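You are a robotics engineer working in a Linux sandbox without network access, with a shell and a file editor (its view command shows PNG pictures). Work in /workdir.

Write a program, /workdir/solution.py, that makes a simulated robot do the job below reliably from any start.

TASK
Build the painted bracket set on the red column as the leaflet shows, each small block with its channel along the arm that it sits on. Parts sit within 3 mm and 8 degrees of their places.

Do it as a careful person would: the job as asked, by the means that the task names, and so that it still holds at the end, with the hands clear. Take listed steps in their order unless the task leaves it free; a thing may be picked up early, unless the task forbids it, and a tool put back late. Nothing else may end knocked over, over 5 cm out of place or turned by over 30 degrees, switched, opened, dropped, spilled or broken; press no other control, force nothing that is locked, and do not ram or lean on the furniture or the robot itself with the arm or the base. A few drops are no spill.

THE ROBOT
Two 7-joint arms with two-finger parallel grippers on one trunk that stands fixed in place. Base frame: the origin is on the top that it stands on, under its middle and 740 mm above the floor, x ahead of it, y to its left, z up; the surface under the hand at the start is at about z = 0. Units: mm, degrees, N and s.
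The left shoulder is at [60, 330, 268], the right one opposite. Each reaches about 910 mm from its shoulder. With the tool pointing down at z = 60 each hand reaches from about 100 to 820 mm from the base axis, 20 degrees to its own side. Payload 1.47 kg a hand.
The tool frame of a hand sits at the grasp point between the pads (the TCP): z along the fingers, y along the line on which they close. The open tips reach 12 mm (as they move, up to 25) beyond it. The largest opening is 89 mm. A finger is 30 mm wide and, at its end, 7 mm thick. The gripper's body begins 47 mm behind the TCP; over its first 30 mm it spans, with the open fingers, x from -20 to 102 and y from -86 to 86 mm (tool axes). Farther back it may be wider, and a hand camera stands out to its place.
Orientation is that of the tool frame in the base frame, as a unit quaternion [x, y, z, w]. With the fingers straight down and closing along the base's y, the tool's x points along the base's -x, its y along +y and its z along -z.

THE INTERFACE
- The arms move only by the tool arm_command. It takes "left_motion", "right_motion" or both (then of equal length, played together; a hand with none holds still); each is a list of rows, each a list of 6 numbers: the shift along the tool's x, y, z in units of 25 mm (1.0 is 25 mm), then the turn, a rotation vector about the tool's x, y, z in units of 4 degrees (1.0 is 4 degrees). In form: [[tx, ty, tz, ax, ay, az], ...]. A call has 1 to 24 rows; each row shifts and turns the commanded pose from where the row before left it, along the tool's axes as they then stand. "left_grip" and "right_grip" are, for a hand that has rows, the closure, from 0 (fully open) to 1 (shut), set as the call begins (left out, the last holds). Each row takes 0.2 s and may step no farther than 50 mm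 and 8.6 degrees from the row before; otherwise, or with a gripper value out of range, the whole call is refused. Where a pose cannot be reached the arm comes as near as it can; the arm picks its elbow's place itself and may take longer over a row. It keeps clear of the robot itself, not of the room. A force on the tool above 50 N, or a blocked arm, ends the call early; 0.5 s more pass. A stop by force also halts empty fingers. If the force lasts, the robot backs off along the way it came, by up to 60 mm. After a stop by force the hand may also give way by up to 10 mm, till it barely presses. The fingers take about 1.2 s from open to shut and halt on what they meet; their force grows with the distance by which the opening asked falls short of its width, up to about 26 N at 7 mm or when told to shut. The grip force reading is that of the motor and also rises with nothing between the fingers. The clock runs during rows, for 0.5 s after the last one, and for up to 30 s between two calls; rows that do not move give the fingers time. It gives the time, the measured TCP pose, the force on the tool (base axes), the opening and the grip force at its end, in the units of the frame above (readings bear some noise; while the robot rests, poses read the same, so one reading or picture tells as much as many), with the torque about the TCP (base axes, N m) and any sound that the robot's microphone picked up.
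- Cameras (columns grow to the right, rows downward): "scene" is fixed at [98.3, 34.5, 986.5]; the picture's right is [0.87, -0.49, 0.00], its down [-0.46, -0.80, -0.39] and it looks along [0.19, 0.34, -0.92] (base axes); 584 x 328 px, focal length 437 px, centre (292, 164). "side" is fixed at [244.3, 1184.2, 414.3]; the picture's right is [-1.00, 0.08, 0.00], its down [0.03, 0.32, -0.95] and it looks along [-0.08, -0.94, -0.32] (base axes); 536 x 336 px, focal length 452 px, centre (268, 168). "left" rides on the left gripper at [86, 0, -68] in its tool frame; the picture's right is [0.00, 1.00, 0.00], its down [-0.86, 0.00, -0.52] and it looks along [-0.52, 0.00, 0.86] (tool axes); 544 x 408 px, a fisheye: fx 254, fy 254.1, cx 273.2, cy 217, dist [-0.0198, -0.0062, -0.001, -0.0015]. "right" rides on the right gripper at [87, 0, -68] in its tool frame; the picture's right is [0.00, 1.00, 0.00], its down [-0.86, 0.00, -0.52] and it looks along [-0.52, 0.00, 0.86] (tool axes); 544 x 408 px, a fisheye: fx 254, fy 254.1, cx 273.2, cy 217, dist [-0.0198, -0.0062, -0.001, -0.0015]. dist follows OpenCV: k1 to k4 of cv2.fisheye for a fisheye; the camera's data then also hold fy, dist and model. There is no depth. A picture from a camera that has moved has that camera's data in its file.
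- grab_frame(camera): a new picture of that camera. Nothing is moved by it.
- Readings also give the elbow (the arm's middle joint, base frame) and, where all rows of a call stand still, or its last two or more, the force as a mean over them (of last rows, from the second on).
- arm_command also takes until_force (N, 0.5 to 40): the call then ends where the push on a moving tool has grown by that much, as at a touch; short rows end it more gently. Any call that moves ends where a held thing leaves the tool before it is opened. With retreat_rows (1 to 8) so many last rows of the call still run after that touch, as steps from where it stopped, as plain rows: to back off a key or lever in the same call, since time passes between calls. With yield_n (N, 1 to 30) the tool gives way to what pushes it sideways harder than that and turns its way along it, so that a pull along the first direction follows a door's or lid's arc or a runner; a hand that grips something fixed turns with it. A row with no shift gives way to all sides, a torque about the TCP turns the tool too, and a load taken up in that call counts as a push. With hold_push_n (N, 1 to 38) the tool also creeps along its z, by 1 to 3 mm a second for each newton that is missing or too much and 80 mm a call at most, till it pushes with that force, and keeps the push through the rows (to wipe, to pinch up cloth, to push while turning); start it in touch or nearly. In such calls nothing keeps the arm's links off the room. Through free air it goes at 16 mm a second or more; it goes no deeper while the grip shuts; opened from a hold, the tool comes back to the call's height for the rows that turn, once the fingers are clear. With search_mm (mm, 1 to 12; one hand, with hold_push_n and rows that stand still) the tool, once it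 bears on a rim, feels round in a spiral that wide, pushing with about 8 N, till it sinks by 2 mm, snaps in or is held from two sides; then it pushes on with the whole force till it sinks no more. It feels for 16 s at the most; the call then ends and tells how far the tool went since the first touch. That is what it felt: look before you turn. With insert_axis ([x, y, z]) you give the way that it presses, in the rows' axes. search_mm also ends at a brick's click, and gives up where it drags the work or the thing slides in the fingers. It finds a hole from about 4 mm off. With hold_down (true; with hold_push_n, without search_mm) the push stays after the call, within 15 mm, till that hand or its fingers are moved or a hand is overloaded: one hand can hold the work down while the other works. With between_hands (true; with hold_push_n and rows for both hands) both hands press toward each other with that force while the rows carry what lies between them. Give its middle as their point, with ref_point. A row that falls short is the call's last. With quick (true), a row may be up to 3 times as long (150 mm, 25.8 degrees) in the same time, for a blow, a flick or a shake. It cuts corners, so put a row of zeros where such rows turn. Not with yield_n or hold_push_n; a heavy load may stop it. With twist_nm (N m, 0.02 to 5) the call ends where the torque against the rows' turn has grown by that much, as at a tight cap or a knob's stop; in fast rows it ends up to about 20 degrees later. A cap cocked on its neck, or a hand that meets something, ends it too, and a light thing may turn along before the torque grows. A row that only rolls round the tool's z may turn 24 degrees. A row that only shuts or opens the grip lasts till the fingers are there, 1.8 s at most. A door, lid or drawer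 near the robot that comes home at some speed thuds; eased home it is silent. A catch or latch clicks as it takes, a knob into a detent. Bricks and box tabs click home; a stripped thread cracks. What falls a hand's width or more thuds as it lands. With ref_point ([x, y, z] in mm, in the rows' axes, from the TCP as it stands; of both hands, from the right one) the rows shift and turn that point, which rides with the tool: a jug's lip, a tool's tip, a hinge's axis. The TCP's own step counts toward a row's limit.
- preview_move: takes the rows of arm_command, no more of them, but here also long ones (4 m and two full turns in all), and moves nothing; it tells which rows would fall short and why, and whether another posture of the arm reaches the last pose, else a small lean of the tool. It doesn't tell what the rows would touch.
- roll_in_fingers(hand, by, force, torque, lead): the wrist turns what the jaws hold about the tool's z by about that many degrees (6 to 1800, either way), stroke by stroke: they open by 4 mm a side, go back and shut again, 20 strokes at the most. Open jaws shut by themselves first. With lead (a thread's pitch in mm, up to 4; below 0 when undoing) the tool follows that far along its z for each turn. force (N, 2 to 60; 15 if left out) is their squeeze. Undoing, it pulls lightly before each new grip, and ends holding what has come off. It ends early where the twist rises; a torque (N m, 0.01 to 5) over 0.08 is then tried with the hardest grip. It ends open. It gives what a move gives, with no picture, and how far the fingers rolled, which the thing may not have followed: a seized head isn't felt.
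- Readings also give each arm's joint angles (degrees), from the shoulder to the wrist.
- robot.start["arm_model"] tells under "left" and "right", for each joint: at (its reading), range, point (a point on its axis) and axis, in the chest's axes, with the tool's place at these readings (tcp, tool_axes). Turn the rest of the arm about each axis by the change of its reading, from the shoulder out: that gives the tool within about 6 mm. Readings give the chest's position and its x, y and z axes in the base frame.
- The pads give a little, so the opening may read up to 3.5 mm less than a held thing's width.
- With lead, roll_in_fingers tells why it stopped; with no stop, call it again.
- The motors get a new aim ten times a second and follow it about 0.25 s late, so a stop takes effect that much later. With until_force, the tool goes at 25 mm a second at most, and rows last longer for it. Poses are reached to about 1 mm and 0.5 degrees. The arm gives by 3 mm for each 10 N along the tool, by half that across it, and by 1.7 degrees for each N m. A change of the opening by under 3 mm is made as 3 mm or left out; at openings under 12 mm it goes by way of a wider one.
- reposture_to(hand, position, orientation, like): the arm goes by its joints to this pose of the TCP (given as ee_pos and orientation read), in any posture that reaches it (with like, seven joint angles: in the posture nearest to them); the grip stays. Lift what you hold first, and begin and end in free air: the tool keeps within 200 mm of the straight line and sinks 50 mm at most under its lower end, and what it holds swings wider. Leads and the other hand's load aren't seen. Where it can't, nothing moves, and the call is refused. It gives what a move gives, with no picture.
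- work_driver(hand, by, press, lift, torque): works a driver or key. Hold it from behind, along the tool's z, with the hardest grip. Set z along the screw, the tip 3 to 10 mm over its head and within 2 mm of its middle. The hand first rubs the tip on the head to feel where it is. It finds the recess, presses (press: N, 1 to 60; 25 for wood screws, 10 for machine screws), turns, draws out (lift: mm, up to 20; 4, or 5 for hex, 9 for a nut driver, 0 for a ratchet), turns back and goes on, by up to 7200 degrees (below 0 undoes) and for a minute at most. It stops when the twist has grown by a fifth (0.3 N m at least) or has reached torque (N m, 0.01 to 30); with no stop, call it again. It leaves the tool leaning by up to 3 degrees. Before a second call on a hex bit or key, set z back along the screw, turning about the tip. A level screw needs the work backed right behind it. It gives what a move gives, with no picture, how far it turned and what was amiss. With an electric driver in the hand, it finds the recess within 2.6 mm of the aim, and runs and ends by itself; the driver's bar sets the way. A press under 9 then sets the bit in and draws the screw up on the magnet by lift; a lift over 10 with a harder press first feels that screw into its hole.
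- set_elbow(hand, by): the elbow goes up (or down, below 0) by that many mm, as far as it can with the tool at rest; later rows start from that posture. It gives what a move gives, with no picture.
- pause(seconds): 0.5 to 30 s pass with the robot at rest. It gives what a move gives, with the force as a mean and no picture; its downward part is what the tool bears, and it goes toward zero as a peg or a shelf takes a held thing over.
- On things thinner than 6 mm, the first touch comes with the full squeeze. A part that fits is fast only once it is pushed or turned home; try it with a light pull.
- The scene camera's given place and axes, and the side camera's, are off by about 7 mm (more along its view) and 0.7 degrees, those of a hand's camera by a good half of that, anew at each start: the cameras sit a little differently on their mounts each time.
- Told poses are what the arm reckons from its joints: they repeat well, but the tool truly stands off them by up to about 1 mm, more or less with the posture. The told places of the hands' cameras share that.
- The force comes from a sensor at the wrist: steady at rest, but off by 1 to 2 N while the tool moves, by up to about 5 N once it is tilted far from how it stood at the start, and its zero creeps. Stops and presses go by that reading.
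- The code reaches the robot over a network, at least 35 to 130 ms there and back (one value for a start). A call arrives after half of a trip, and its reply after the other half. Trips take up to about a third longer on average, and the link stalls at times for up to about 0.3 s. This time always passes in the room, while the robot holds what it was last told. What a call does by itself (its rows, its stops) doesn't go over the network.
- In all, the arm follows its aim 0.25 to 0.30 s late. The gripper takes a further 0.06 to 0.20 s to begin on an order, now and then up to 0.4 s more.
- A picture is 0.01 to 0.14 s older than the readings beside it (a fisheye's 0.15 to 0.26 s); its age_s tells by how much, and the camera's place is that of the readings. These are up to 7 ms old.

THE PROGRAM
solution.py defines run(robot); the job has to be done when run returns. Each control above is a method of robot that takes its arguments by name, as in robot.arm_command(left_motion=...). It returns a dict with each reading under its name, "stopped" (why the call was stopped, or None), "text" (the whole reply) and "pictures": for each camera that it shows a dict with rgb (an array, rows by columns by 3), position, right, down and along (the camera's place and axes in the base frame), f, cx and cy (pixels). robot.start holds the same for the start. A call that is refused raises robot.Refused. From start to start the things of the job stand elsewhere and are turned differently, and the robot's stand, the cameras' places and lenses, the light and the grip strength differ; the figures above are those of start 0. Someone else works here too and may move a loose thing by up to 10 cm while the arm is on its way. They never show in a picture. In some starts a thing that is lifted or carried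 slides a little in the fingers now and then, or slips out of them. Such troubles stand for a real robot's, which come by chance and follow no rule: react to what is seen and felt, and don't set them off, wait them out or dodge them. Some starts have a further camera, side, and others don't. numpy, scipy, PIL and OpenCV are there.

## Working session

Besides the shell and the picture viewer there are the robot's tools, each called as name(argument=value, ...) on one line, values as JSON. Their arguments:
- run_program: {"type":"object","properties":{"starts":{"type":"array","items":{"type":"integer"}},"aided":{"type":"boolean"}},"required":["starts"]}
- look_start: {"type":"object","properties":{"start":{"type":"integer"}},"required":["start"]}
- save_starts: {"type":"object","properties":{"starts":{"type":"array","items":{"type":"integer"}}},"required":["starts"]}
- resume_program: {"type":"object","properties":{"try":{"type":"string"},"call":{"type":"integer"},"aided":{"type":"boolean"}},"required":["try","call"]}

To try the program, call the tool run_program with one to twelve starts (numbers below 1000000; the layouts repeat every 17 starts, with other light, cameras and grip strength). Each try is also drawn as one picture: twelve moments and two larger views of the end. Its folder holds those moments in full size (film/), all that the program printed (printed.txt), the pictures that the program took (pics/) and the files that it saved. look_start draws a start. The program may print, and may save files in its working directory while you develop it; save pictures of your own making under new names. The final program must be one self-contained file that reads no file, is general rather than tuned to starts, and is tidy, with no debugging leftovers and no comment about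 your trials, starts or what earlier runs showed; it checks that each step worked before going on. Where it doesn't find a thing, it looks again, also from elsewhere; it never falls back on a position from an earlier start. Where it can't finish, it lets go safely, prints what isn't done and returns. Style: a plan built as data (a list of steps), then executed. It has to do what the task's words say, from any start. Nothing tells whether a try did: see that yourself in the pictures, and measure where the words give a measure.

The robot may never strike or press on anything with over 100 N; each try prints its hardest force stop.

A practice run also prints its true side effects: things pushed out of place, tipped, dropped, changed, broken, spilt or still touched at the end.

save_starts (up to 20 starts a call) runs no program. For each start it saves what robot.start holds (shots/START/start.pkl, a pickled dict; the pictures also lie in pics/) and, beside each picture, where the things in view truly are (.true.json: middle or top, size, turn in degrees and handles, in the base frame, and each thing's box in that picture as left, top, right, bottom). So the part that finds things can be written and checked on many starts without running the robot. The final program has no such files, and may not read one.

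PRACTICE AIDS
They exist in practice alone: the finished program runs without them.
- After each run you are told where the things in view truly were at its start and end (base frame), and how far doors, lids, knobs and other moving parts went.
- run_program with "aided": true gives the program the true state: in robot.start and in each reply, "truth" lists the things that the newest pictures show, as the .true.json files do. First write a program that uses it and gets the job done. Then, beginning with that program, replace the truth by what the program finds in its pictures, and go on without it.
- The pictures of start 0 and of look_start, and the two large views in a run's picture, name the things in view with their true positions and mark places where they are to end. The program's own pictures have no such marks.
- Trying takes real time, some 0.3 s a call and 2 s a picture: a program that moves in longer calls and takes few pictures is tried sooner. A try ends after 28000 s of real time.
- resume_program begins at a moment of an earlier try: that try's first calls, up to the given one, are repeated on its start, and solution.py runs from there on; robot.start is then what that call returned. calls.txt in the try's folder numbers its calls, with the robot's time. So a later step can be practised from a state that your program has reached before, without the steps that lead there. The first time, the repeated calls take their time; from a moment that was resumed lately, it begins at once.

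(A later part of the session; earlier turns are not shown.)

run_program(starts=[200,201,202,203,204,205,206,207,208,209])

```text
start 200: the program ran to its end; ended at 3691 s after 2541 calls; force stops 0; side effects: none; picture: runs/029_start200/film.png
truly, at the start (base frame, mm): column plinth middle [333.0, 15.0, 69.0], turned -6.0 degrees; large cap block middle [342.0, -115.0, 18.0], turned 53.0 degrees; short green arm middle [76.0, 117.0, 17.0], turned -72.0 degrees; short blue arm middle [459.0, 321.0, 17.0], turned 128.0 degrees; small block middle [411.0, -206.0, 11.0], turned -12.0 degrees; small block middle [170.0, -186.0, 11.0], turned 68.0 degrees; small block middle [212.0, -320.0, 11.0], turned -67.0 degrees; small block middle [377.0, -279.0, 11.0], turned -115.0 degrees; long green arm middle [182.0, 9.0, 23.0], turned 66.0 degrees; long blue arm middle [304.0, 262.0, 23.0], turned 145.0 degrees; small block middle [232.0, -201.0, 11.0], turned 32.0 degrees; small block middle [453.0, 106.0, 11.0], turned -30.0 degrees; small block middle [386.0, -346.0, 11.0], turned 157.0 degrees; small block middle [472.0, -298.0, 11.0], turned 139.0 degrees; leaflet middle [602.0, 0.0, 133.0], turned -90.0 degrees; marble slab middle [338.0, -485.0, 89.0], turned -90.0 degrees
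truly, at the end (base frame, mm): column plinth middle [333.0, 15.0, 69.0], turned -6.0 degrees; large cap block middle [333.0, 15.0, 143.0], turned 82.0 degrees; short green arm middle [333.0, 15.0, 163.0], turned 82.0 degrees; short blue arm middle [333.0, 15.0, 163.0], turned -8.0 degrees; small block middle [326.0, -34.0, 183.0], turned -98.0 degrees; small block middle [382.0, 8.0, 183.0], turned -9.0 degrees; small block middle [244.0, 29.0, 221.0], turned -8.0 degrees; small block middle [347.0, 104.0, 221.0], turned -99.0 degrees; long green arm middle [334.0, 15.0, 195.0], turned -99.0 degrees; long blue arm middle [334.0, 15.0, 195.0], turned -9.0 degrees; small block middle [283.0, 23.0, 183.0], turned 171.0 degrees; small block middle [341.0, 65.0, 183.0], turned -99.0 degrees; small block middle [423.0, 2.0, 221.0], turned 171.0 degrees; small block middle [320.0, -74.0, 221.0], turned 81.0 degrees; carved bracket middle [244.0, -545.0, 46.0], turned -180.0 degrees; carved bracket middle [244.0, -505.0, 46.0], turned -180.0 degrees
Setback at the cap block: the left arm did not arrive: stopped in row 3 (left hand): the held thing left the tool; the commanded pose is now the measured one
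Setback at the lower block 3: the lower block 3 does not sit in its place
Setback at the long blue arm: the long blue arm does not sit in its place
Setback at the long green arm: the long green arm does not sit in the fingers as it should
The bracket set is built.

start 201: the program ran to its end; ended at 1032 s after 844 calls; force stops 0; side effects: none; picture: runs/029_start201/film.png
truly, at the start (base frame, mm): column plinth middle [375.0, 150.0, 69.0], turned -133.0 degrees; large cap block middle [154.0, -1.0, 18.0], turned -126.0 degrees; short green arm middle [314.0, 405.0, 17.0], turned -87.0 degrees; short blue arm middle [345.0, 298.0, 17.0], turned -169.0 degrees; small block middle [255.0, -23.0, 11.0], turned 92.0 degrees; small block middle [118.0, -161.0, 11.0], turned -66.0 degrees; small block middle [324.0, -146.0, 11.0], turned 169.0 degrees; small block middle [445.0, 354.0, 11.0], turned 176.0 degrees; long green arm middle [188.0, 261.0, 23.0], turned 60.0 degrees; long blue arm middle [367.0, 509.0, 23.0], turned -7.0 degrees; small block middle [153.0, 126.0, 11.0], turned -90.0 degrees; small block middle [421.0, -46.0, 11.0], turned 146.0 degrees; small block middle [492.0, -140.0, 11.0], turned -98.0 degrees; small block middle [151.0, -80.0, 11.0], turned 71.0 degrees; leaflet middle [609.0, 205.0, 133.0], turned -88.0 degrees; marble slab middle [338.0, -285.0, 89.0], turned -90.0 degrees
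truly, at the end (base frame, mm): column plinth middle [375.0, 150.0, 69.0], turned -133.0 degrees; large cap block middle [375.0, 150.0, 143.0], turned 137.0 degrees; short green arm middle [375.0, 150.0, 163.0], turned -133.0 degrees; short blue arm middle [375.0, 151.0, 163.0], turned 137.0 degrees; small block middle [342.0, 114.0, 183.0], turned -132.0 degrees; small block middle [442.0, 91.0, 221.0], turned -43.0 degrees; small block middle [437.0, 217.0, 221.0], turned 47.0 degrees; small block middle [338.0, 185.0, 183.0], turned 137.0 degrees; long green arm middle [376.0, 151.0, 195.0], turned 47.0 degrees; long blue arm middle [375.0, 151.0, 195.0], turned 137.0 degrees; small block middle [412.0, 117.0, 183.0], turned 137.0 degrees; small block middle [409.0, 187.0, 183.0], turned 47.0 degrees; small block middle [315.0, 85.0, 222.0], turned -133.0 degrees; small block middle [309.0, 212.0, 221.0], turned -42.0 degrees; grooved post middle [225.0, -733.0, 9.0], turned 87.0 degrees; grooved post middle [286.0, -733.0, 9.0], turned 93.0 degrees
The bracket set is built.

start 202: the program ran to its end; ended at 1082 s after 849 calls; force stops 0; side effects: none; picture: runs/029_start202/film.png
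truly, at the start (base frame, mm): column plinth middle [328.0, 400.0, 69.0], turned -90.0 degrees; large cap block middle [376.0, 236.0, 18.0], turned -153.0 degrees; short green arm middle [465.0, 704.0, 17.0], turned -100.0 degrees; short blue arm middle [24.0, 519.0, 17.0], turned 97.0 degrees; small block middle [431.0, 442.0, 11.0], turned -72.0 degrees; small block middle [474.0, 43.0, 11.0], turned -54.0 degrees; small block middle [289.0, 297.0, 11.0], turned 80.0 degrees; small block middle [207.0, 364.0, 11.0], turned 114.0 degrees; long green arm middle [223.0, 512.0, 23.0], turned -95.0 degrees; long blue arm middle [345.0, 584.0, 23.0], turned -122.0 degrees; small block middle [236.0, 235.0, 11.0], turned 174.0 degrees; small block middle [146.0, 165.0, 11.0], turned 15.0 degrees; small block middle [295.0, 87.0, 11.0], turned 142.0 degrees; small block middle [301.0, 172.0, 11.0], turned -32.0 degrees; marble slab middle [338.0, -85.0, 89.0], turned -90.0 degrees; carved panel middle [292.0, -85.0, 25.0], turned -90.0 degrees
truly, at the end (base frame, mm): column plinth middle [328.0, 400.0, 69.0], turned -90.0 degrees; large cap block middle [328.0, 400.0, 143.0], turned 180.0 degrees; short green arm middle [328.0, 400.0, 163.0], turned -90.0 degrees; short blue arm middle [328.0, 400.0, 163.0], turned 0.0 degrees; small block middle [328.0, 350.0, 183.0], turned -90.0 degrees; small block middle [418.0, 400.0, 221.0], turned 0.0 degrees; small block middle [328.0, 450.0, 183.0], turned 90.0 degrees; small block middle [328.0, 490.0, 221.0], turned 90.0 degrees; long green arm middle [328.0, 400.0, 195.0], turned -90.0 degrees; long blue arm middle [328.0, 400.0, 195.0], turned -180.0 degrees; small block middle [278.0, 400.0, 183.0], turned 180.0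 degrees; small block middle [328.0, 310.0, 221.0], turned 90.0 degrees; small block middle [238.0, 400.0, 221.0], turned -180.0 degrees; small block middle [378.0, 400.0, 183.0], turned 0.0 degrees; grooved post middle [225.0, -533.0, 9.0], turned 87.0 degrees; grooved post middle [286.0, -533.0, 9.0], turned 93.0 degrees
The bracket set is built.

start 203: the program ran to its end; ended at 1163 s after 855 calls; force stops 0; side effects: none; picture: runs/029_start203/film.png
truly, at the start (base frame, mm): column plinth middle [328.0, 350.0, 69.0], turned -90.0 degrees; large cap block middle [399.0, 45.0, 18.0], turned 2.0 degrees; short green arm middle [290.0, 588.0, 17.0], turned -92.0 degrees; short blue arm middle [442.0, 466.0, 17.0], turned 89.0 degrees; small block middle [321.0, 467.0, 11.0], turned -105.0 degrees; small block middle [183.0, 265.0, 11.0], turned 90.0 degrees; small block middle [190.0, 392.0, 11.0], turned -101.0 degrees; small block middle [451.0, -41.0, 11.0], turned -75.0 degrees; long green arm middle [161.0, 524.0, 23.0], turned -32.0 degrees; long blue arm middle [384.0, 536.0, 23.0], turned -86.0 degrees; small block middle [316.0, 184.0, 11.0], turned -19.0 degrees; small block middle [435.0, 297.0, 11.0], turned -81.0 degrees; small block middle [349.0, 246.0, 11.0], turned 171.0 degrees; small block middle [232.0, 48.0, 11.0], turned -6.0 degrees; marble slab middle [338.0, -135.0, 89.0], turned -90.0 degrees; carved bracket middle [244.0, -75.0, 46.0], turned 180.0 degrees
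truly, at the end (base frame, mm): column plinth middle [328.0, 350.0, 69.0], turned -90.0 degrees; large cap block middle [328.0, 350.0, 143.0], turned 90.0 degrees; short green arm middle [328.0, 350.0, 163.0], turned 90.0 degrees; short blue arm middle [328.0, 350.0, 163.0], turned 180.0 degrees; small block middle [328.0, 260.0, 221.0], turned -90.0 degrees; small block middle [378.0, 350.0, 183.0], turned 0.0 degrees; small block middle [328.0, 300.0, 183.0], turned -90.0 degrees; small block middle [418.0, 350.0, 221.0], turned 180.0 degrees; long green arm middle [328.0, 350.0, 195.0], turned -90.0 degrees; long blue arm middle [328.0, 350.0, 195.0], turned 180.0 degrees; small block middle [278.0, 351.0, 183.0], turned 180.0 degrees; small block middle [329.0, 440.0, 221.0], turned -90.0 degrees; small block middle [329.0, 400.0, 183.0], turned -90.0 degrees; small block middle [238.0, 351.0, 221.0], turned 0.0 degrees; grooved post middle [225.0, -583.0, 9.0], turned 87.0 degrees; grooved post middle [286.0, -583.0, 9.0], turned 93.0 degrees
The bracket set is built.

start 204: the program ran to its end; ended at 1070 s after 846 calls; force stops 0; side effects: none; picture: runs/029_start204/film.png
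truly, at the start (base frame, mm): column plinth middle [328.0, 400.0, 69.0], turned -90.0 degrees; large cap block middle [395.0, 194.0, 18.0], turned -87.0 degrees; short green arm middle [453.0, 441.0, 17.0], turned -69.0 degrees; short blue arm middle [390.0, 550.0, 17.0], turned 95.0 degrees; small block middle [395.0, 256.0, 11.0], turned -81.0 degrees; small block middle [166.0, 129.0, 11.0], turned -93.0 degrees; small block middle [293.0, 259.0, 11.0], turned 43.0 degrees; small block middle [222.0, 112.0, 11.0], turned -45.0 degrees; long green arm middle [136.0, 506.0, 23.0], turned 61.0 degrees; long blue arm middle [168.0, 644.0, 23.0], turned 175.0 degrees; small block middle [192.0, 333.0, 11.0], turned 178.0 degrees; small block middle [320.0, 191.0, 11.0], turned 45.0 degrees; small block middle [289.0, 103.0, 11.0], turned 100.0 degrees; small block middle [469.0, 161.0, 11.0], turned 6.0 degrees; marble slab middle [338.0, -85.0, 89.0], turned -90.0 degrees; carved bracket middle [244.0, -25.0, 46.0], turned 180.0 degrees
truly, at the end (base frame, mm): column plinth middle [328.0, 400.0, 69.0], turned -90.0 degrees; large cap block middle [328.0, 400.0, 143.0], turned -90.0 degrees; short green arm middle [329.0, 400.0, 163.0], turned 90.0 degrees; short blue arm middle [328.0, 400.0, 163.0], turned -180.0 degrees; small block middle [329.0, 351.0, 183.0], turned -90.0 degrees; small block middle [419.0, 401.0, 221.0], turned 0.0 degrees; small block middle [329.0, 451.0, 183.0], turned 90.0 degrees; small block middle [239.0, 401.0, 221.0], turned 0.0 degrees; long green arm middle [329.0, 401.0, 195.0], turned 90.0 degrees; long blue arm middle [329.0, 401.0, 195.0], turned 0.0 degrees; small block middle [329.0, 311.0, 222.0], turned 90.0 degrees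; small block middle [279.0, 401.0, 183.0], turned -180.0 degrees; small block middle [329.0, 491.0, 221.0], turned 90.0 degrees; small block middle [379.0, 401.0, 183.0], turned -180.0 degrees; grooved post middle [225.0, -533.0, 9.0], turned 87.0 degrees; grooved post middle [286.0, -533.0, 9.0], turned 93.0 degrees
The bracket set is built.

start 205: the program ran to its end; ended at 1147 s after 899 calls; force stops 0; side effects: none; picture: runs/029_start205/film.png
truly, at the start (base frame, mm): column plinth middle [324.0, 486.0, 69.0], turned -92.0 degrees; large cap block middle [355.0, 337.0, 18.0], turned 56.0 degrees; short green arm middle [209.0, 447.0, 17.0], turned 76.0 degrees; short blue arm middle [442.0, 679.0, 17.0], turned 43.0 degrees; small block middle [432.0, 532.0, 11.0], turned -112.0 degrees; small block middle [378.0, 255.0, 11.0], turned 123.0 degrees; small block middle [123.0, 464.0, 11.0], turned 155.0 degrees; small block middle [119.0, 178.0, 11.0], turned 122.0 degrees; long green arm middle [135.0, 628.0, 23.0], turned 138.0 degrees; long blue arm middle [331.0, 776.0, 23.0], turned -96.0 degrees; small block middle [430.0, 370.0, 11.0], turned 106.0 degrees; small block middle [143.0, 252.0, 11.0], turned 77.0 degrees; small block middle [376.0, 197.0, 11.0], turned -94.0 degrees; small block middle [474.0, 199.0, 11.0], turned 2.0 degrees; marble slab middle [338.0, 15.0, 89.0], turned -90.0 degrees; carved panel middle [292.0, 15.0, 25.0], turned -90.0 degrees
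truly, at the end (base frame, mm): column plinth middle [324.0, 486.0, 69.0], turned -92.0 degrees; large cap block middle [324.0, 486.0, 143.0], turned -3.0 degrees; short green arm middle [324.0, 486.0, 163.0], turned 87.0 degrees; short blue arm middle [324.0, 486.0, 163.0], turned -3.0 degrees; small block middle [322.0, 436.0, 183.0], turned 87.0 degrees; small block middle [274.0, 488.0, 183.0], turned 177.0 degrees; small block middle [329.0, 576.0, 221.0], turned 88.0 degrees; small block middle [414.0, 482.0, 221.0], turned -2.0 degrees; long green arm middle [324.0, 486.0, 195.0], turned 87.0 degrees; long blue arm middle [324.0, 486.0, 195.0], turned 177.0 degrees; small block middle [327.0, 536.0, 183.0], turned 87.0 degrees; small block middle [320.0, 396.0, 221.0], turned 87.0 degrees; small block middle [374.0, 484.0, 183.0], turned -3.0 degrees; small block middle [234.0, 491.0, 221.0], turned -3.0 degrees; grooved post middle [225.0, -433.0, 9.0], turned 87.0 degrees
Setback at the short blue arm: the short blue arm is no longer in its place
The bracket set is built.

start 206: the program ran to its end; ended at 1296 s after 976 calls; force stops 0; side effects: none; picture: runs/029_start206/film.png
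truly, at the start (base frame, mm): column plinth middle [324.0, 66.0, 69.0], turned -15.0 degrees; large cap block middle [153.0, -139.0, 18.0], turned -4.0 degrees; short green arm middle [377.0, 291.0, 17.0], turned -90.0 degrees; short blue arm middle [203.0, 154.0, 17.0], turned -92.0 degrees; small block middle [210.0, 34.0, 11.0], turned -80.0 degrees; small block middle [473.0, 128.0, 11.0], turned 10.0 degrees; small block middle [440.0, 14.0, 11.0], turned -74.0 degrees; small block middle [114.0, 158.0, 11.0], turned -177.0 degrees; long green arm middle [235.0, 357.0, 23.0], turned 90.0 degrees; long blue arm middle [511.0, 418.0, 23.0], turned 26.0 degrees; small block middle [354.0, -218.0, 11.0], turned 144.0 degrees; small block middle [121.0, 32.0, 11.0], turned 160.0 degrees; small block middle [317.0, 231.0, 11.0], turned -177.0 degrees; small block middle [472.0, -108.0, 11.0], turned -173.0 degrees; leaflet middle [607.0, 104.0, 133.0], turned -91.0 degrees
truly, at the end (base frame, mm): column plinth middle [324.0, 66.0, 69.0], turned -15.0 degrees; large cap block middle [324.0, 65.0, 143.0], turned 75.0 degrees; short green arm middle [324.0, 65.0, 163.0], turned 75.0 degrees; short blue arm middle [324.0, 65.0, 163.0], turned -15.0 degrees; small block middle [337.0, 113.0, 183.0], turned -105.0 degrees; small block middle [311.0, 17.0, 183.0], turned 75.0 degrees; small block middle [276.0, 78.0, 183.0], turned -15.0 degrees; small block middle [236.0, 88.0, 221.0], turned 165.0 degrees; long green arm middle [324.0, 65.0, 195.0], turned 75.0 degrees; long blue arm middle [324.0, 65.0, 195.0], turned -15.0 degrees; small block middle [411.0, 42.0, 221.0], turned 165.0 degrees; small block middle [347.0, 152.0, 221.0], turned 75.0 degrees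; small block middle [373.0, 52.0, 183.0], turned 165.0 degrees; small block middle [301.0, -22.0, 221.0], turned 75.0 degrees; screen stand middle [288.0, -620.0, 14.0], turned -90.0 degrees; carved bracket middle [244.0, -445.0, 46.0], turned 180.0 degrees
Setback at the cap block: the cap block is no longer in its place
The bracket set is built.

start 207: the program ran to its end; ended at 1810 s after 1367 calls; force stops 0; side effects: none; picture: runs/029_start207/film.png
truly, at the start (base frame, mm): column plinth middle [408.0, -78.0, 69.0], turned -168.0 degrees; large cap block middle [254.0, 19.0, 18.0], turned 57.0 degrees; short green arm middle [164.0, 179.0, 17.0], turned 106.0 degrees; short blue arm middle [418.0, 179.0, 17.0], turned 73.0 degrees; small block middle [155.0, 69.0, 11.0], turned -111.0 degrees; small block middle [304.0, -340.0, 11.0], turned -169.0 degrees; small block middle [262.0, -82.0, 11.0], turned 110.0 degrees; small block middle [245.0, -173.0, 11.0], turned -59.0 degrees; long green arm middle [271.0, 210.0, 23.0], turned 74.0 degrees; long blue arm middle [353.0, 203.0, 23.0], turned -89.0 degrees; small block middle [203.0, -73.0, 11.0], turned 39.0 degrees; small block middle [339.0, -247.0, 11.0], turned 64.0 degrees; small block middle [107.0, -11.0, 11.0], turned 145.0 degrees; small block middle [444.0, -235.0, 11.0], turned 19.0 degrees; leaflet middle [612.0, 1.0, 133.0], turned -90.0 degrees
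truly, at the end (base frame, mm): column plinth middle [408.0, -78.0, 69.0], turned -168.0 degrees; large cap block middle [408.0, -78.0, 143.0], turned 12.0 degrees; short green arm middle [408.0, -78.0, 163.0], turned 102.0 degrees; short blue arm middle [408.0, -78.0, 163.0], turned 12.0 degrees; small block middle [321.0, -96.0, 221.0], turned -168.0 degrees; small block middle [427.0, -166.0, 221.0], turned -77.0 degrees; small block middle [398.0, -29.0, 183.0], turned 102.0 degrees; small block middle [457.0, -68.0, 183.0], turned -168.0 degrees; long green arm middle [409.0, -78.0, 195.0], turned -78.0 degrees; long blue arm middle [408.0, -78.0, 195.0], turned -168.0 degrees; small block middle [390.0, 10.0, 221.0], turned -78.0 degrees; small block middle [359.0, -88.0, 183.0], turned -168.0 degrees; small block middle [496.0, -59.0, 221.0], turned 12.0 degrees; small block middle [419.0, -127.0, 183.0], turned -78.0 degrees; carved bracket middle [244.0, -545.0, 46.0], turned -180.0 degrees; carved bracket middle [244.0, -505.0, 46.0], turned -180.0 degrees
Setback at the long green arm: the right arm did not arrive: stopped in row 5 (right hand): the held thing left the tool; the commanded pose is now the measured one
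Setback at the long blue arm: the left arm did not arrive: stopped in row 5 (left hand): the held thing left the tool; the commanded pose is now the measured one
The bracket set is built.

start 208: the program ran to its end; ended at 1725 s after 1226 calls; force stops 0; side effects: none; picture: runs/029_start208/film.png
truly, at the start (base frame, mm): column plinth middle [377.0, 54.0, 69.0], turned -177.0 degrees; large cap block middle [299.0, 189.0, 18.0], turned 17.0 degrees; short green arm middle [175.0, 125.0, 17.0], turned -146.0 degrees; short blue arm middle [382.0, 247.0, 17.0], turned 87.0 degrees; small block middle [460.0, -85.0, 11.0], turned 10.0 degrees; small block middle [456.0, -237.0, 11.0], turned 162.0 degrees; small block middle [267.0, -24.0, 11.0], turned -149.0 degrees; small block middle [86.0, -52.0, 11.0], turned 39.0 degrees; long green arm middle [235.0, 366.0, 23.0], turned -127.0 degrees; long blue arm middle [480.0, 212.0, 23.0], turned 93.0 degrees; small block middle [334.0, -68.0, 11.0], turned 124.0 degrees; small block middle [363.0, -126.0, 11.0], turned -67.0 degrees; small block middle [304.0, -197.0, 11.0], turned -48.0 degrees; small block middle [128.0, 43.0, 11.0], turned -101.0 degrees; marble slab middle [338.0, -385.0, 89.0], turned -90.0 degrees; leaflet middle [613.0, 27.0, 133.0], turned -91.0 degrees
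truly, at the end (base frame, mm): column plinth middle [377.0, 54.0, 69.0], turned -177.0 degrees; large cap block middle [377.0, 55.0, 143.0], turned 93.0 degrees; short green arm middle [377.0, 55.0, 163.0], turned -87.0 degrees; short blue arm middle [377.0, 55.0, 163.0], turned -177.0 degrees; small block middle [327.0, 53.0, 183.0], turned 3.0 degrees; small block middle [287.0, 51.0, 222.0], turned -177.0 degrees; small block middle [380.0, 5.0, 183.0], turned 93.0 degrees; small block middle [467.0, 59.0, 221.0], turned 3.0 degrees; long green arm middle [377.0, 55.0, 195.0], turned -87.0 degrees; long blue arm middle [377.0, 55.0, 195.0], turned -177.0 degrees; small block middle [375.0, 105.0, 183.0], turned 93.0 degrees; small block middle [427.0, 57.0, 183.0], turned -177.0 degrees; small block middle [382.0, -35.0, 221.0], turned -88.0 degrees; small block middle [374.0, 145.0, 221.0], turned 93.0 degrees; screen stand middle [288.0, -620.0, 14.0], turned -90.0 degrees; carved bracket middle [244.0, -445.0, 46.0], turned 180.0 degrees
Setback at the cap block: the right arm did not arrive: stopped in row 3 (right hand): the held thing left the tool; the commanded pose is now the measured one
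Setback at the long blue arm: the left arm did not arrive: stopped in row 7 (left hand): the held thing left the tool; the commanded pose is now the measured one
The bracket set is built.

start 209: the program ran to its end; ended at 1459 s after 1080 calls; force stops 0; side effects: none; picture: runs/029_start209/film.png
truly, at the start (base frame, mm): column plinth middle [364.0, 198.0, 69.0], turned 7.0 degrees; large cap block middle [285.0, 3.0, 18.0], turned 0.0 degrees; short green arm middle [311.0, 468.0, 17.0], turned -82.0 degrees; short blue arm middle [427.0, 374.0, 17.0], turned -90.0 degrees; small block middle [297.0, -122.0, 11.0], turned 148.0 degrees; small block middle [122.0, 175.0, 11.0], turned -104.0 degrees; small block middle [504.0, -148.0, 11.0], turned -42.0 degrees; small block middle [147.0, -126.0, 11.0], turned -144.0 degrees; long green arm middle [178.0, 455.0, 23.0], turned -36.0 degrees; long blue arm middle [376.0, 440.0, 23.0], turned -92.0 degrees; small block middle [202.0, 133.0, 11.0], turned 145.0 degrees; small block middle [134.0, 20.0, 11.0], turned 67.0 degrees; small block middle [277.0, 67.0, 11.0], turned -115.0 degrees; small block middle [416.0, -23.0, 11.0], turned -119.0 degrees; leaflet middle [576.0, 171.0, 133.0], turned -95.0 degrees; marble slab middle [338.0, -285.0, 89.0], turned -90.0 degrees
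truly, at the end (base frame, mm): column plinth middle [364.0, 198.0, 69.0], turned 7.0 degrees; large cap block middle [364.0, 198.0, 143.0], turned 7.0 degrees; short green arm middle [364.0, 198.0, 163.0], turned 97.0 degrees; short blue arm middle [364.0, 198.0, 163.0], turned 7.0 degrees; small block middle [375.0, 108.0, 221.0], turned -82.0 degrees; small block middle [413.0, 204.0, 183.0], turned -173.0 degrees; small block middle [274.0, 187.0, 221.0], turned 7.0 degrees; small block middle [452.0, 209.0, 222.0], turned 7.0 degrees; long green arm middle [364.0, 198.0, 195.0], turned -83.0 degrees; long blue arm middle [363.0, 197.0, 195.0], turned -173.0 degrees; small block middle [370.0, 148.0, 183.0], turned 97.0 degrees; small block middle [353.0, 287.0, 221.0], turned 97.0 degrees; small block middle [358.0, 248.0, 183.0], turned -83.0 degrees; small block middle [314.0, 192.0, 183.0], turned -173.0 degrees; grooved post middle [225.0, -733.0, 9.0], turned 87.0 degrees; grooved post middle [286.0, -733.0, 9.0], turned 93.0 degrees
Setback at the short blue arm: the left arm did not arrive: stopped in row 1 (left hand): the held thing left the tool; the commanded pose is now the measured one
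Setback at the short blue arm: the short blue arm is no longer in its place
The bracket set is built.
```

```bash
cd /workdir && md5sum solution.py && ls runs/029_start200 && cat runs/029_start200/printed.txt && ls runs | tail -12 && grep -c . runs/029_start200/calls.txt && grep -n -i "stop\|left the tool\|thud" runs/029_start2*/calls.txt | head -40
```

```text
13f3b5dfd274fe39d32a055760e826c8  solution.py
calls.txt
film
film.png
pics
printed.txt
solution.py
Setback at the cap block: the left arm did not arrive: stopped in row 3 (left hand): the held thing left the tool; the commanded pose is now the measured one
Setback at the lower block 3: the lower block 3 does not sit in its place
Setback at the long blue arm: the long blue arm does not sit in its place
Setback at the long green arm: the long green arm does not sit in the fingers as it should
The bracket set is built.
028_start117
028_start118
029_start200
029_start201
029_start202
029_start203
029_start204
029_start205
029_start206
029_start207
029_start208
029_start209
2541
```

View /workdir/runs/029_start200/film.png

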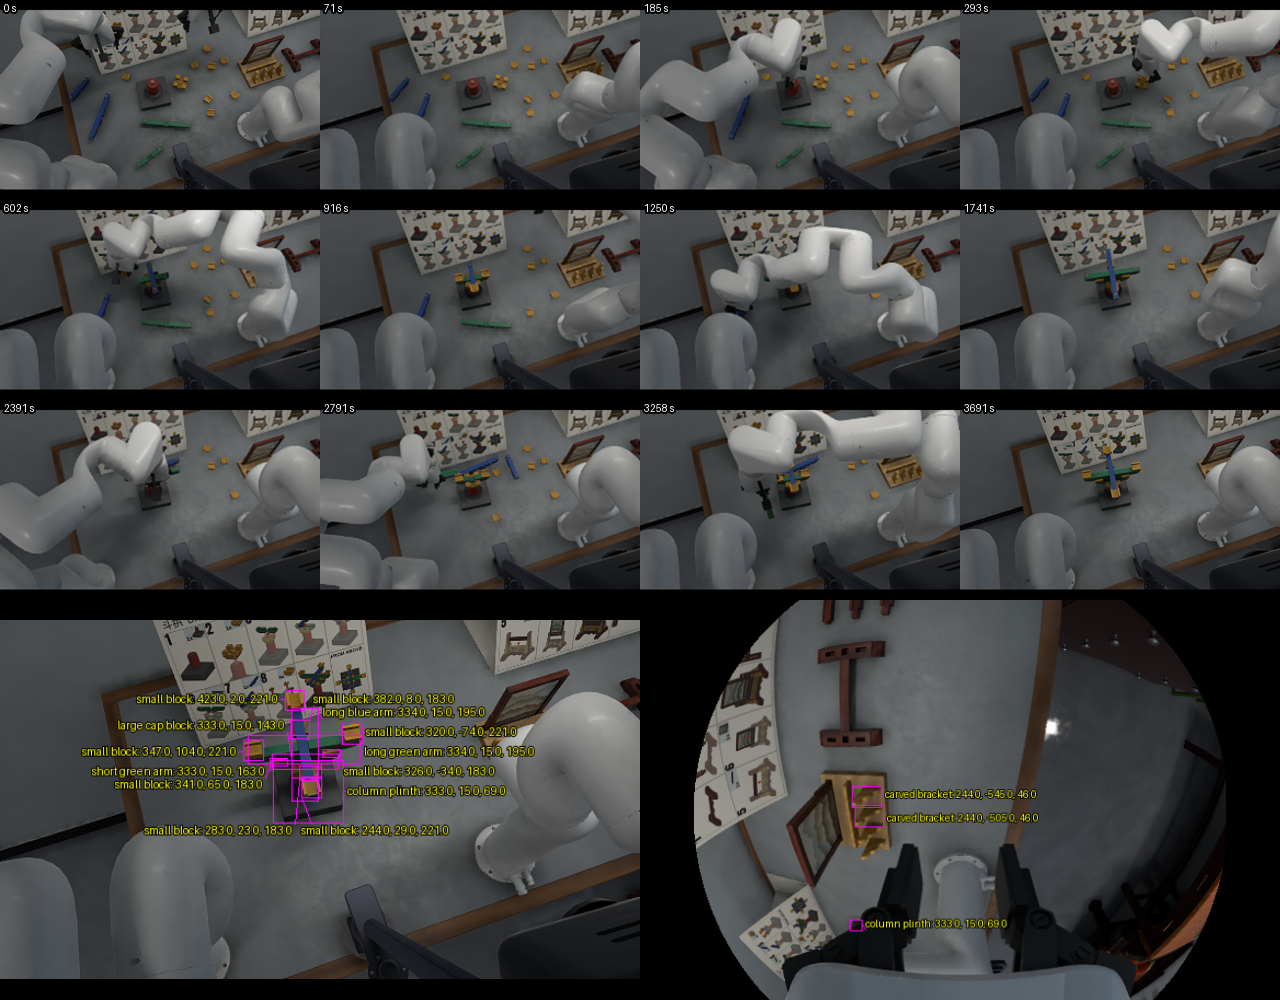

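```bash
cd /workdir && head -5 runs/029_start200/calls.txt | cut -c1-300; ls runs/029_start200/film; ls runs/029_start200/pics | wc -l; ls runs/029_start200/pics | head; cat dev/calls.py; cat dev/build.sh; cat dev/spy.py
```

```text
1 1.0 s arm_command
2 1.8 s arm_command
3 4.0 s reposture_to
4 6.5 s reposture_to
5 7.3 s arm_command
00_0s.png
01_71s.png
02_185s.png
03_293s.png
04_602s.png
05_916s.png
06_1250s.png
07_1741s.png
08_2391s.png
09_2791s.png
10_3258s.png
11_3691s.png
632
000_left.json
000_left.png
000_right.json
000_right.png
000_scene.json
000_scene.png
000_side.json
000_side.png
019_left.json
019_left.png
import sys; exec(open('/workdir/dev/t.py').read())
run=sys.argv[1]; a,b=int(sys.argv[2]),int(sys.argv[3]); C,N=pickle.load(open(f'/workdir/runs/{run}/log.pkl','rb')); last=None
for i in range(a,b+1):
    n,k,r=C[i]; h=k.get('hand') or k.get('camera') or ('left' if 'left_motion' in k else 'right')
    if n=='grab_frame':
        T=[(t['name'][:7],t['centre'],t['yaw'],t['tilt']) for t in r.get('truth',[]) if t['name'] in BYNAME and t['centre'][2]>(float(sys.argv[4]) if len(sys.argv)>4 else 200)]
        print(i,'PIC',h,T); continue
    if 'refused' in r: print(i,n,r); continue
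    P=rdpose(r,h); print(i,n[:4],h[0],len(k.get(h+'_motion',[])),k.get(h+'_grip',''),'t%.1f'%r['clock'],P[:3,3].round(1),'yaw%.0f lean%.0f'%(yaw_of(P@turn(x=180)),180-lean_of(P)),'w',r[h+'_grip_width'],'F',r[h+'_force'],(r['stopped'] or '')[:60])
#!/bin/bash
# build.sh [final | extra files...]
cd /workdir
if [ "$1" = final ]; then cat src/*.py | grep -v '#D$' > solution.py; else cat src/*.py dev/spy.py "$@" > solution.py; fi
python3 -m py_compile solution.py && wc -l solution.py; rm -rf __pycache__

import pickle, time
np.set_printoptions(precision=2,suppress=True,linewidth=250)
BYNAME={'column plinth':COLUMN,'large cap block':CAP,'small block':BLOCK,'short green arm':SHORT_GREEN,'short blue arm':SHORT_BLUE,'long green arm':LONG_GREEN,'long blue arm':LONG_BLUE}
def truthparts(T): return [Part(BYNAME[t['name']],shift(*t['centre'][:2],0)@turn(z=t['yaw'])) for t in T if t['name'] in BYNAME]
_print=print
CALLS=[]; NOTES=[]; LOG=open('notes.txt','w'); BUILDERS=[]; CLOCK=[0]
def _fmt(a): return f'{a:.2f}' if isinstance(a,float) else '['+' '.join(map(_fmt,a))+']' if isinstance(a,(list,tuple)) else str(a)
def note(*a):
    _print(f'[{len(CALLS)-1} t{CLOCK[0]:.0f}]',*map(_fmt,a),file=LOG,flush=True)
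    if BUILDERS:
        b=BUILDERS[0]; NOTES.append((len(CALLS),a[0],[x.mount.copy() for x in b.arms],[(p.shape.name,p.pose.copy(),p.holder and p.holder.name) for p in b.scene.parts],list(b.scene.built)))
def note_truth(arm,scene):
    T=arm.readings.get('truth')
    if T: note('  truth',[(t['name'][:8],t['centre'],t['yaw'],t['tilt']) for t in T if t['centre'][2]>100 and t['name'] in BYNAME][-3:])
def probe(*a): pass
def note_held(arm,part):
    m=place(arm.pose,part.middle); T=[t for t in arm.readings.get('truth') or [] if BYNAME.get(t['name']) is part.shape]
    if T:
        t=min(T,key=lambda t:norm(t['centre']-m)); note('  true held',arm.pose[:3,:3].T@(t['centre']-m),'tilt',t['tilt'],'mine',lean_of(arm.pose@part.pose))
def note_near(arm,middle):
    T=[t for t in arm.readings.get('truth') or [] if t['name'] in BYNAME]
    if T:
        t=min(T,key=lambda t:norm(t['centre']-middle)); note('  true near',t['name'],t['centre'],t['yaw'],t['tilt'])
def note_all(arm,scene):
    for t in arm.readings.get('truth') or []:
        if t['name'] in BYNAME and not any(p.shape is BYNAME[t['name']] and norm(p.middle-t['centre'])<5 for p in scene.parts): note('  UNKNOWN',t['name'],t['centre'],t['yaw'],t['tilt'],t['foot_top_z'])
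_init=Builder.__init__
def _init2(s,r): _init(s,r); BUILDERS.append(s)
Builder.__init__=_init2
class Spy:
    def __init__(s,r): s.r=r; s.start=r.start; s.Refused=r.Refused; CALLS.append(('start',{},dict(r.start)))
    def __getattr__(s,n):
        def f(**k):
            try: out=getattr(s.r,n)(**k)
            except s.Refused as e: CALLS.append((n,k,{'refused':str(e)})); note('REFUSED',n,str(e)); raise
            CALLS.append((n,k,dict(out))); CLOCK[0]=out.get('clock',CLOCK[0])
            extra=[l for l in out['text'].split('\n') if not l.startswith(('stops so far','clock','left_','right_','chest','picture','left joints','right joints'))]
            if n!='grab_frame' and extra and not (len(extra)==1 and 'until_force' in k and 'force on the tool changed' in extra[0]): note('  text',n,extra)
            return out
        return f
def print(*a,**k):
    _print(*a,**k)
    if 'file' not in k: note('PRINT',*a)
def spied(fn):
    def run(robot):
        t0=time.process_time()
        try: fn(Spy(robot))
        finally:
            pickle.dump((CALLS,NOTES),open('log.pkl','wb')); _print('calls',len(CALLS),'pictures',sum(c[0]=='grab_frame' for c in CALLS),'cpu',round(time.process_time()-t0))
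    return run
run=spied(run)
```

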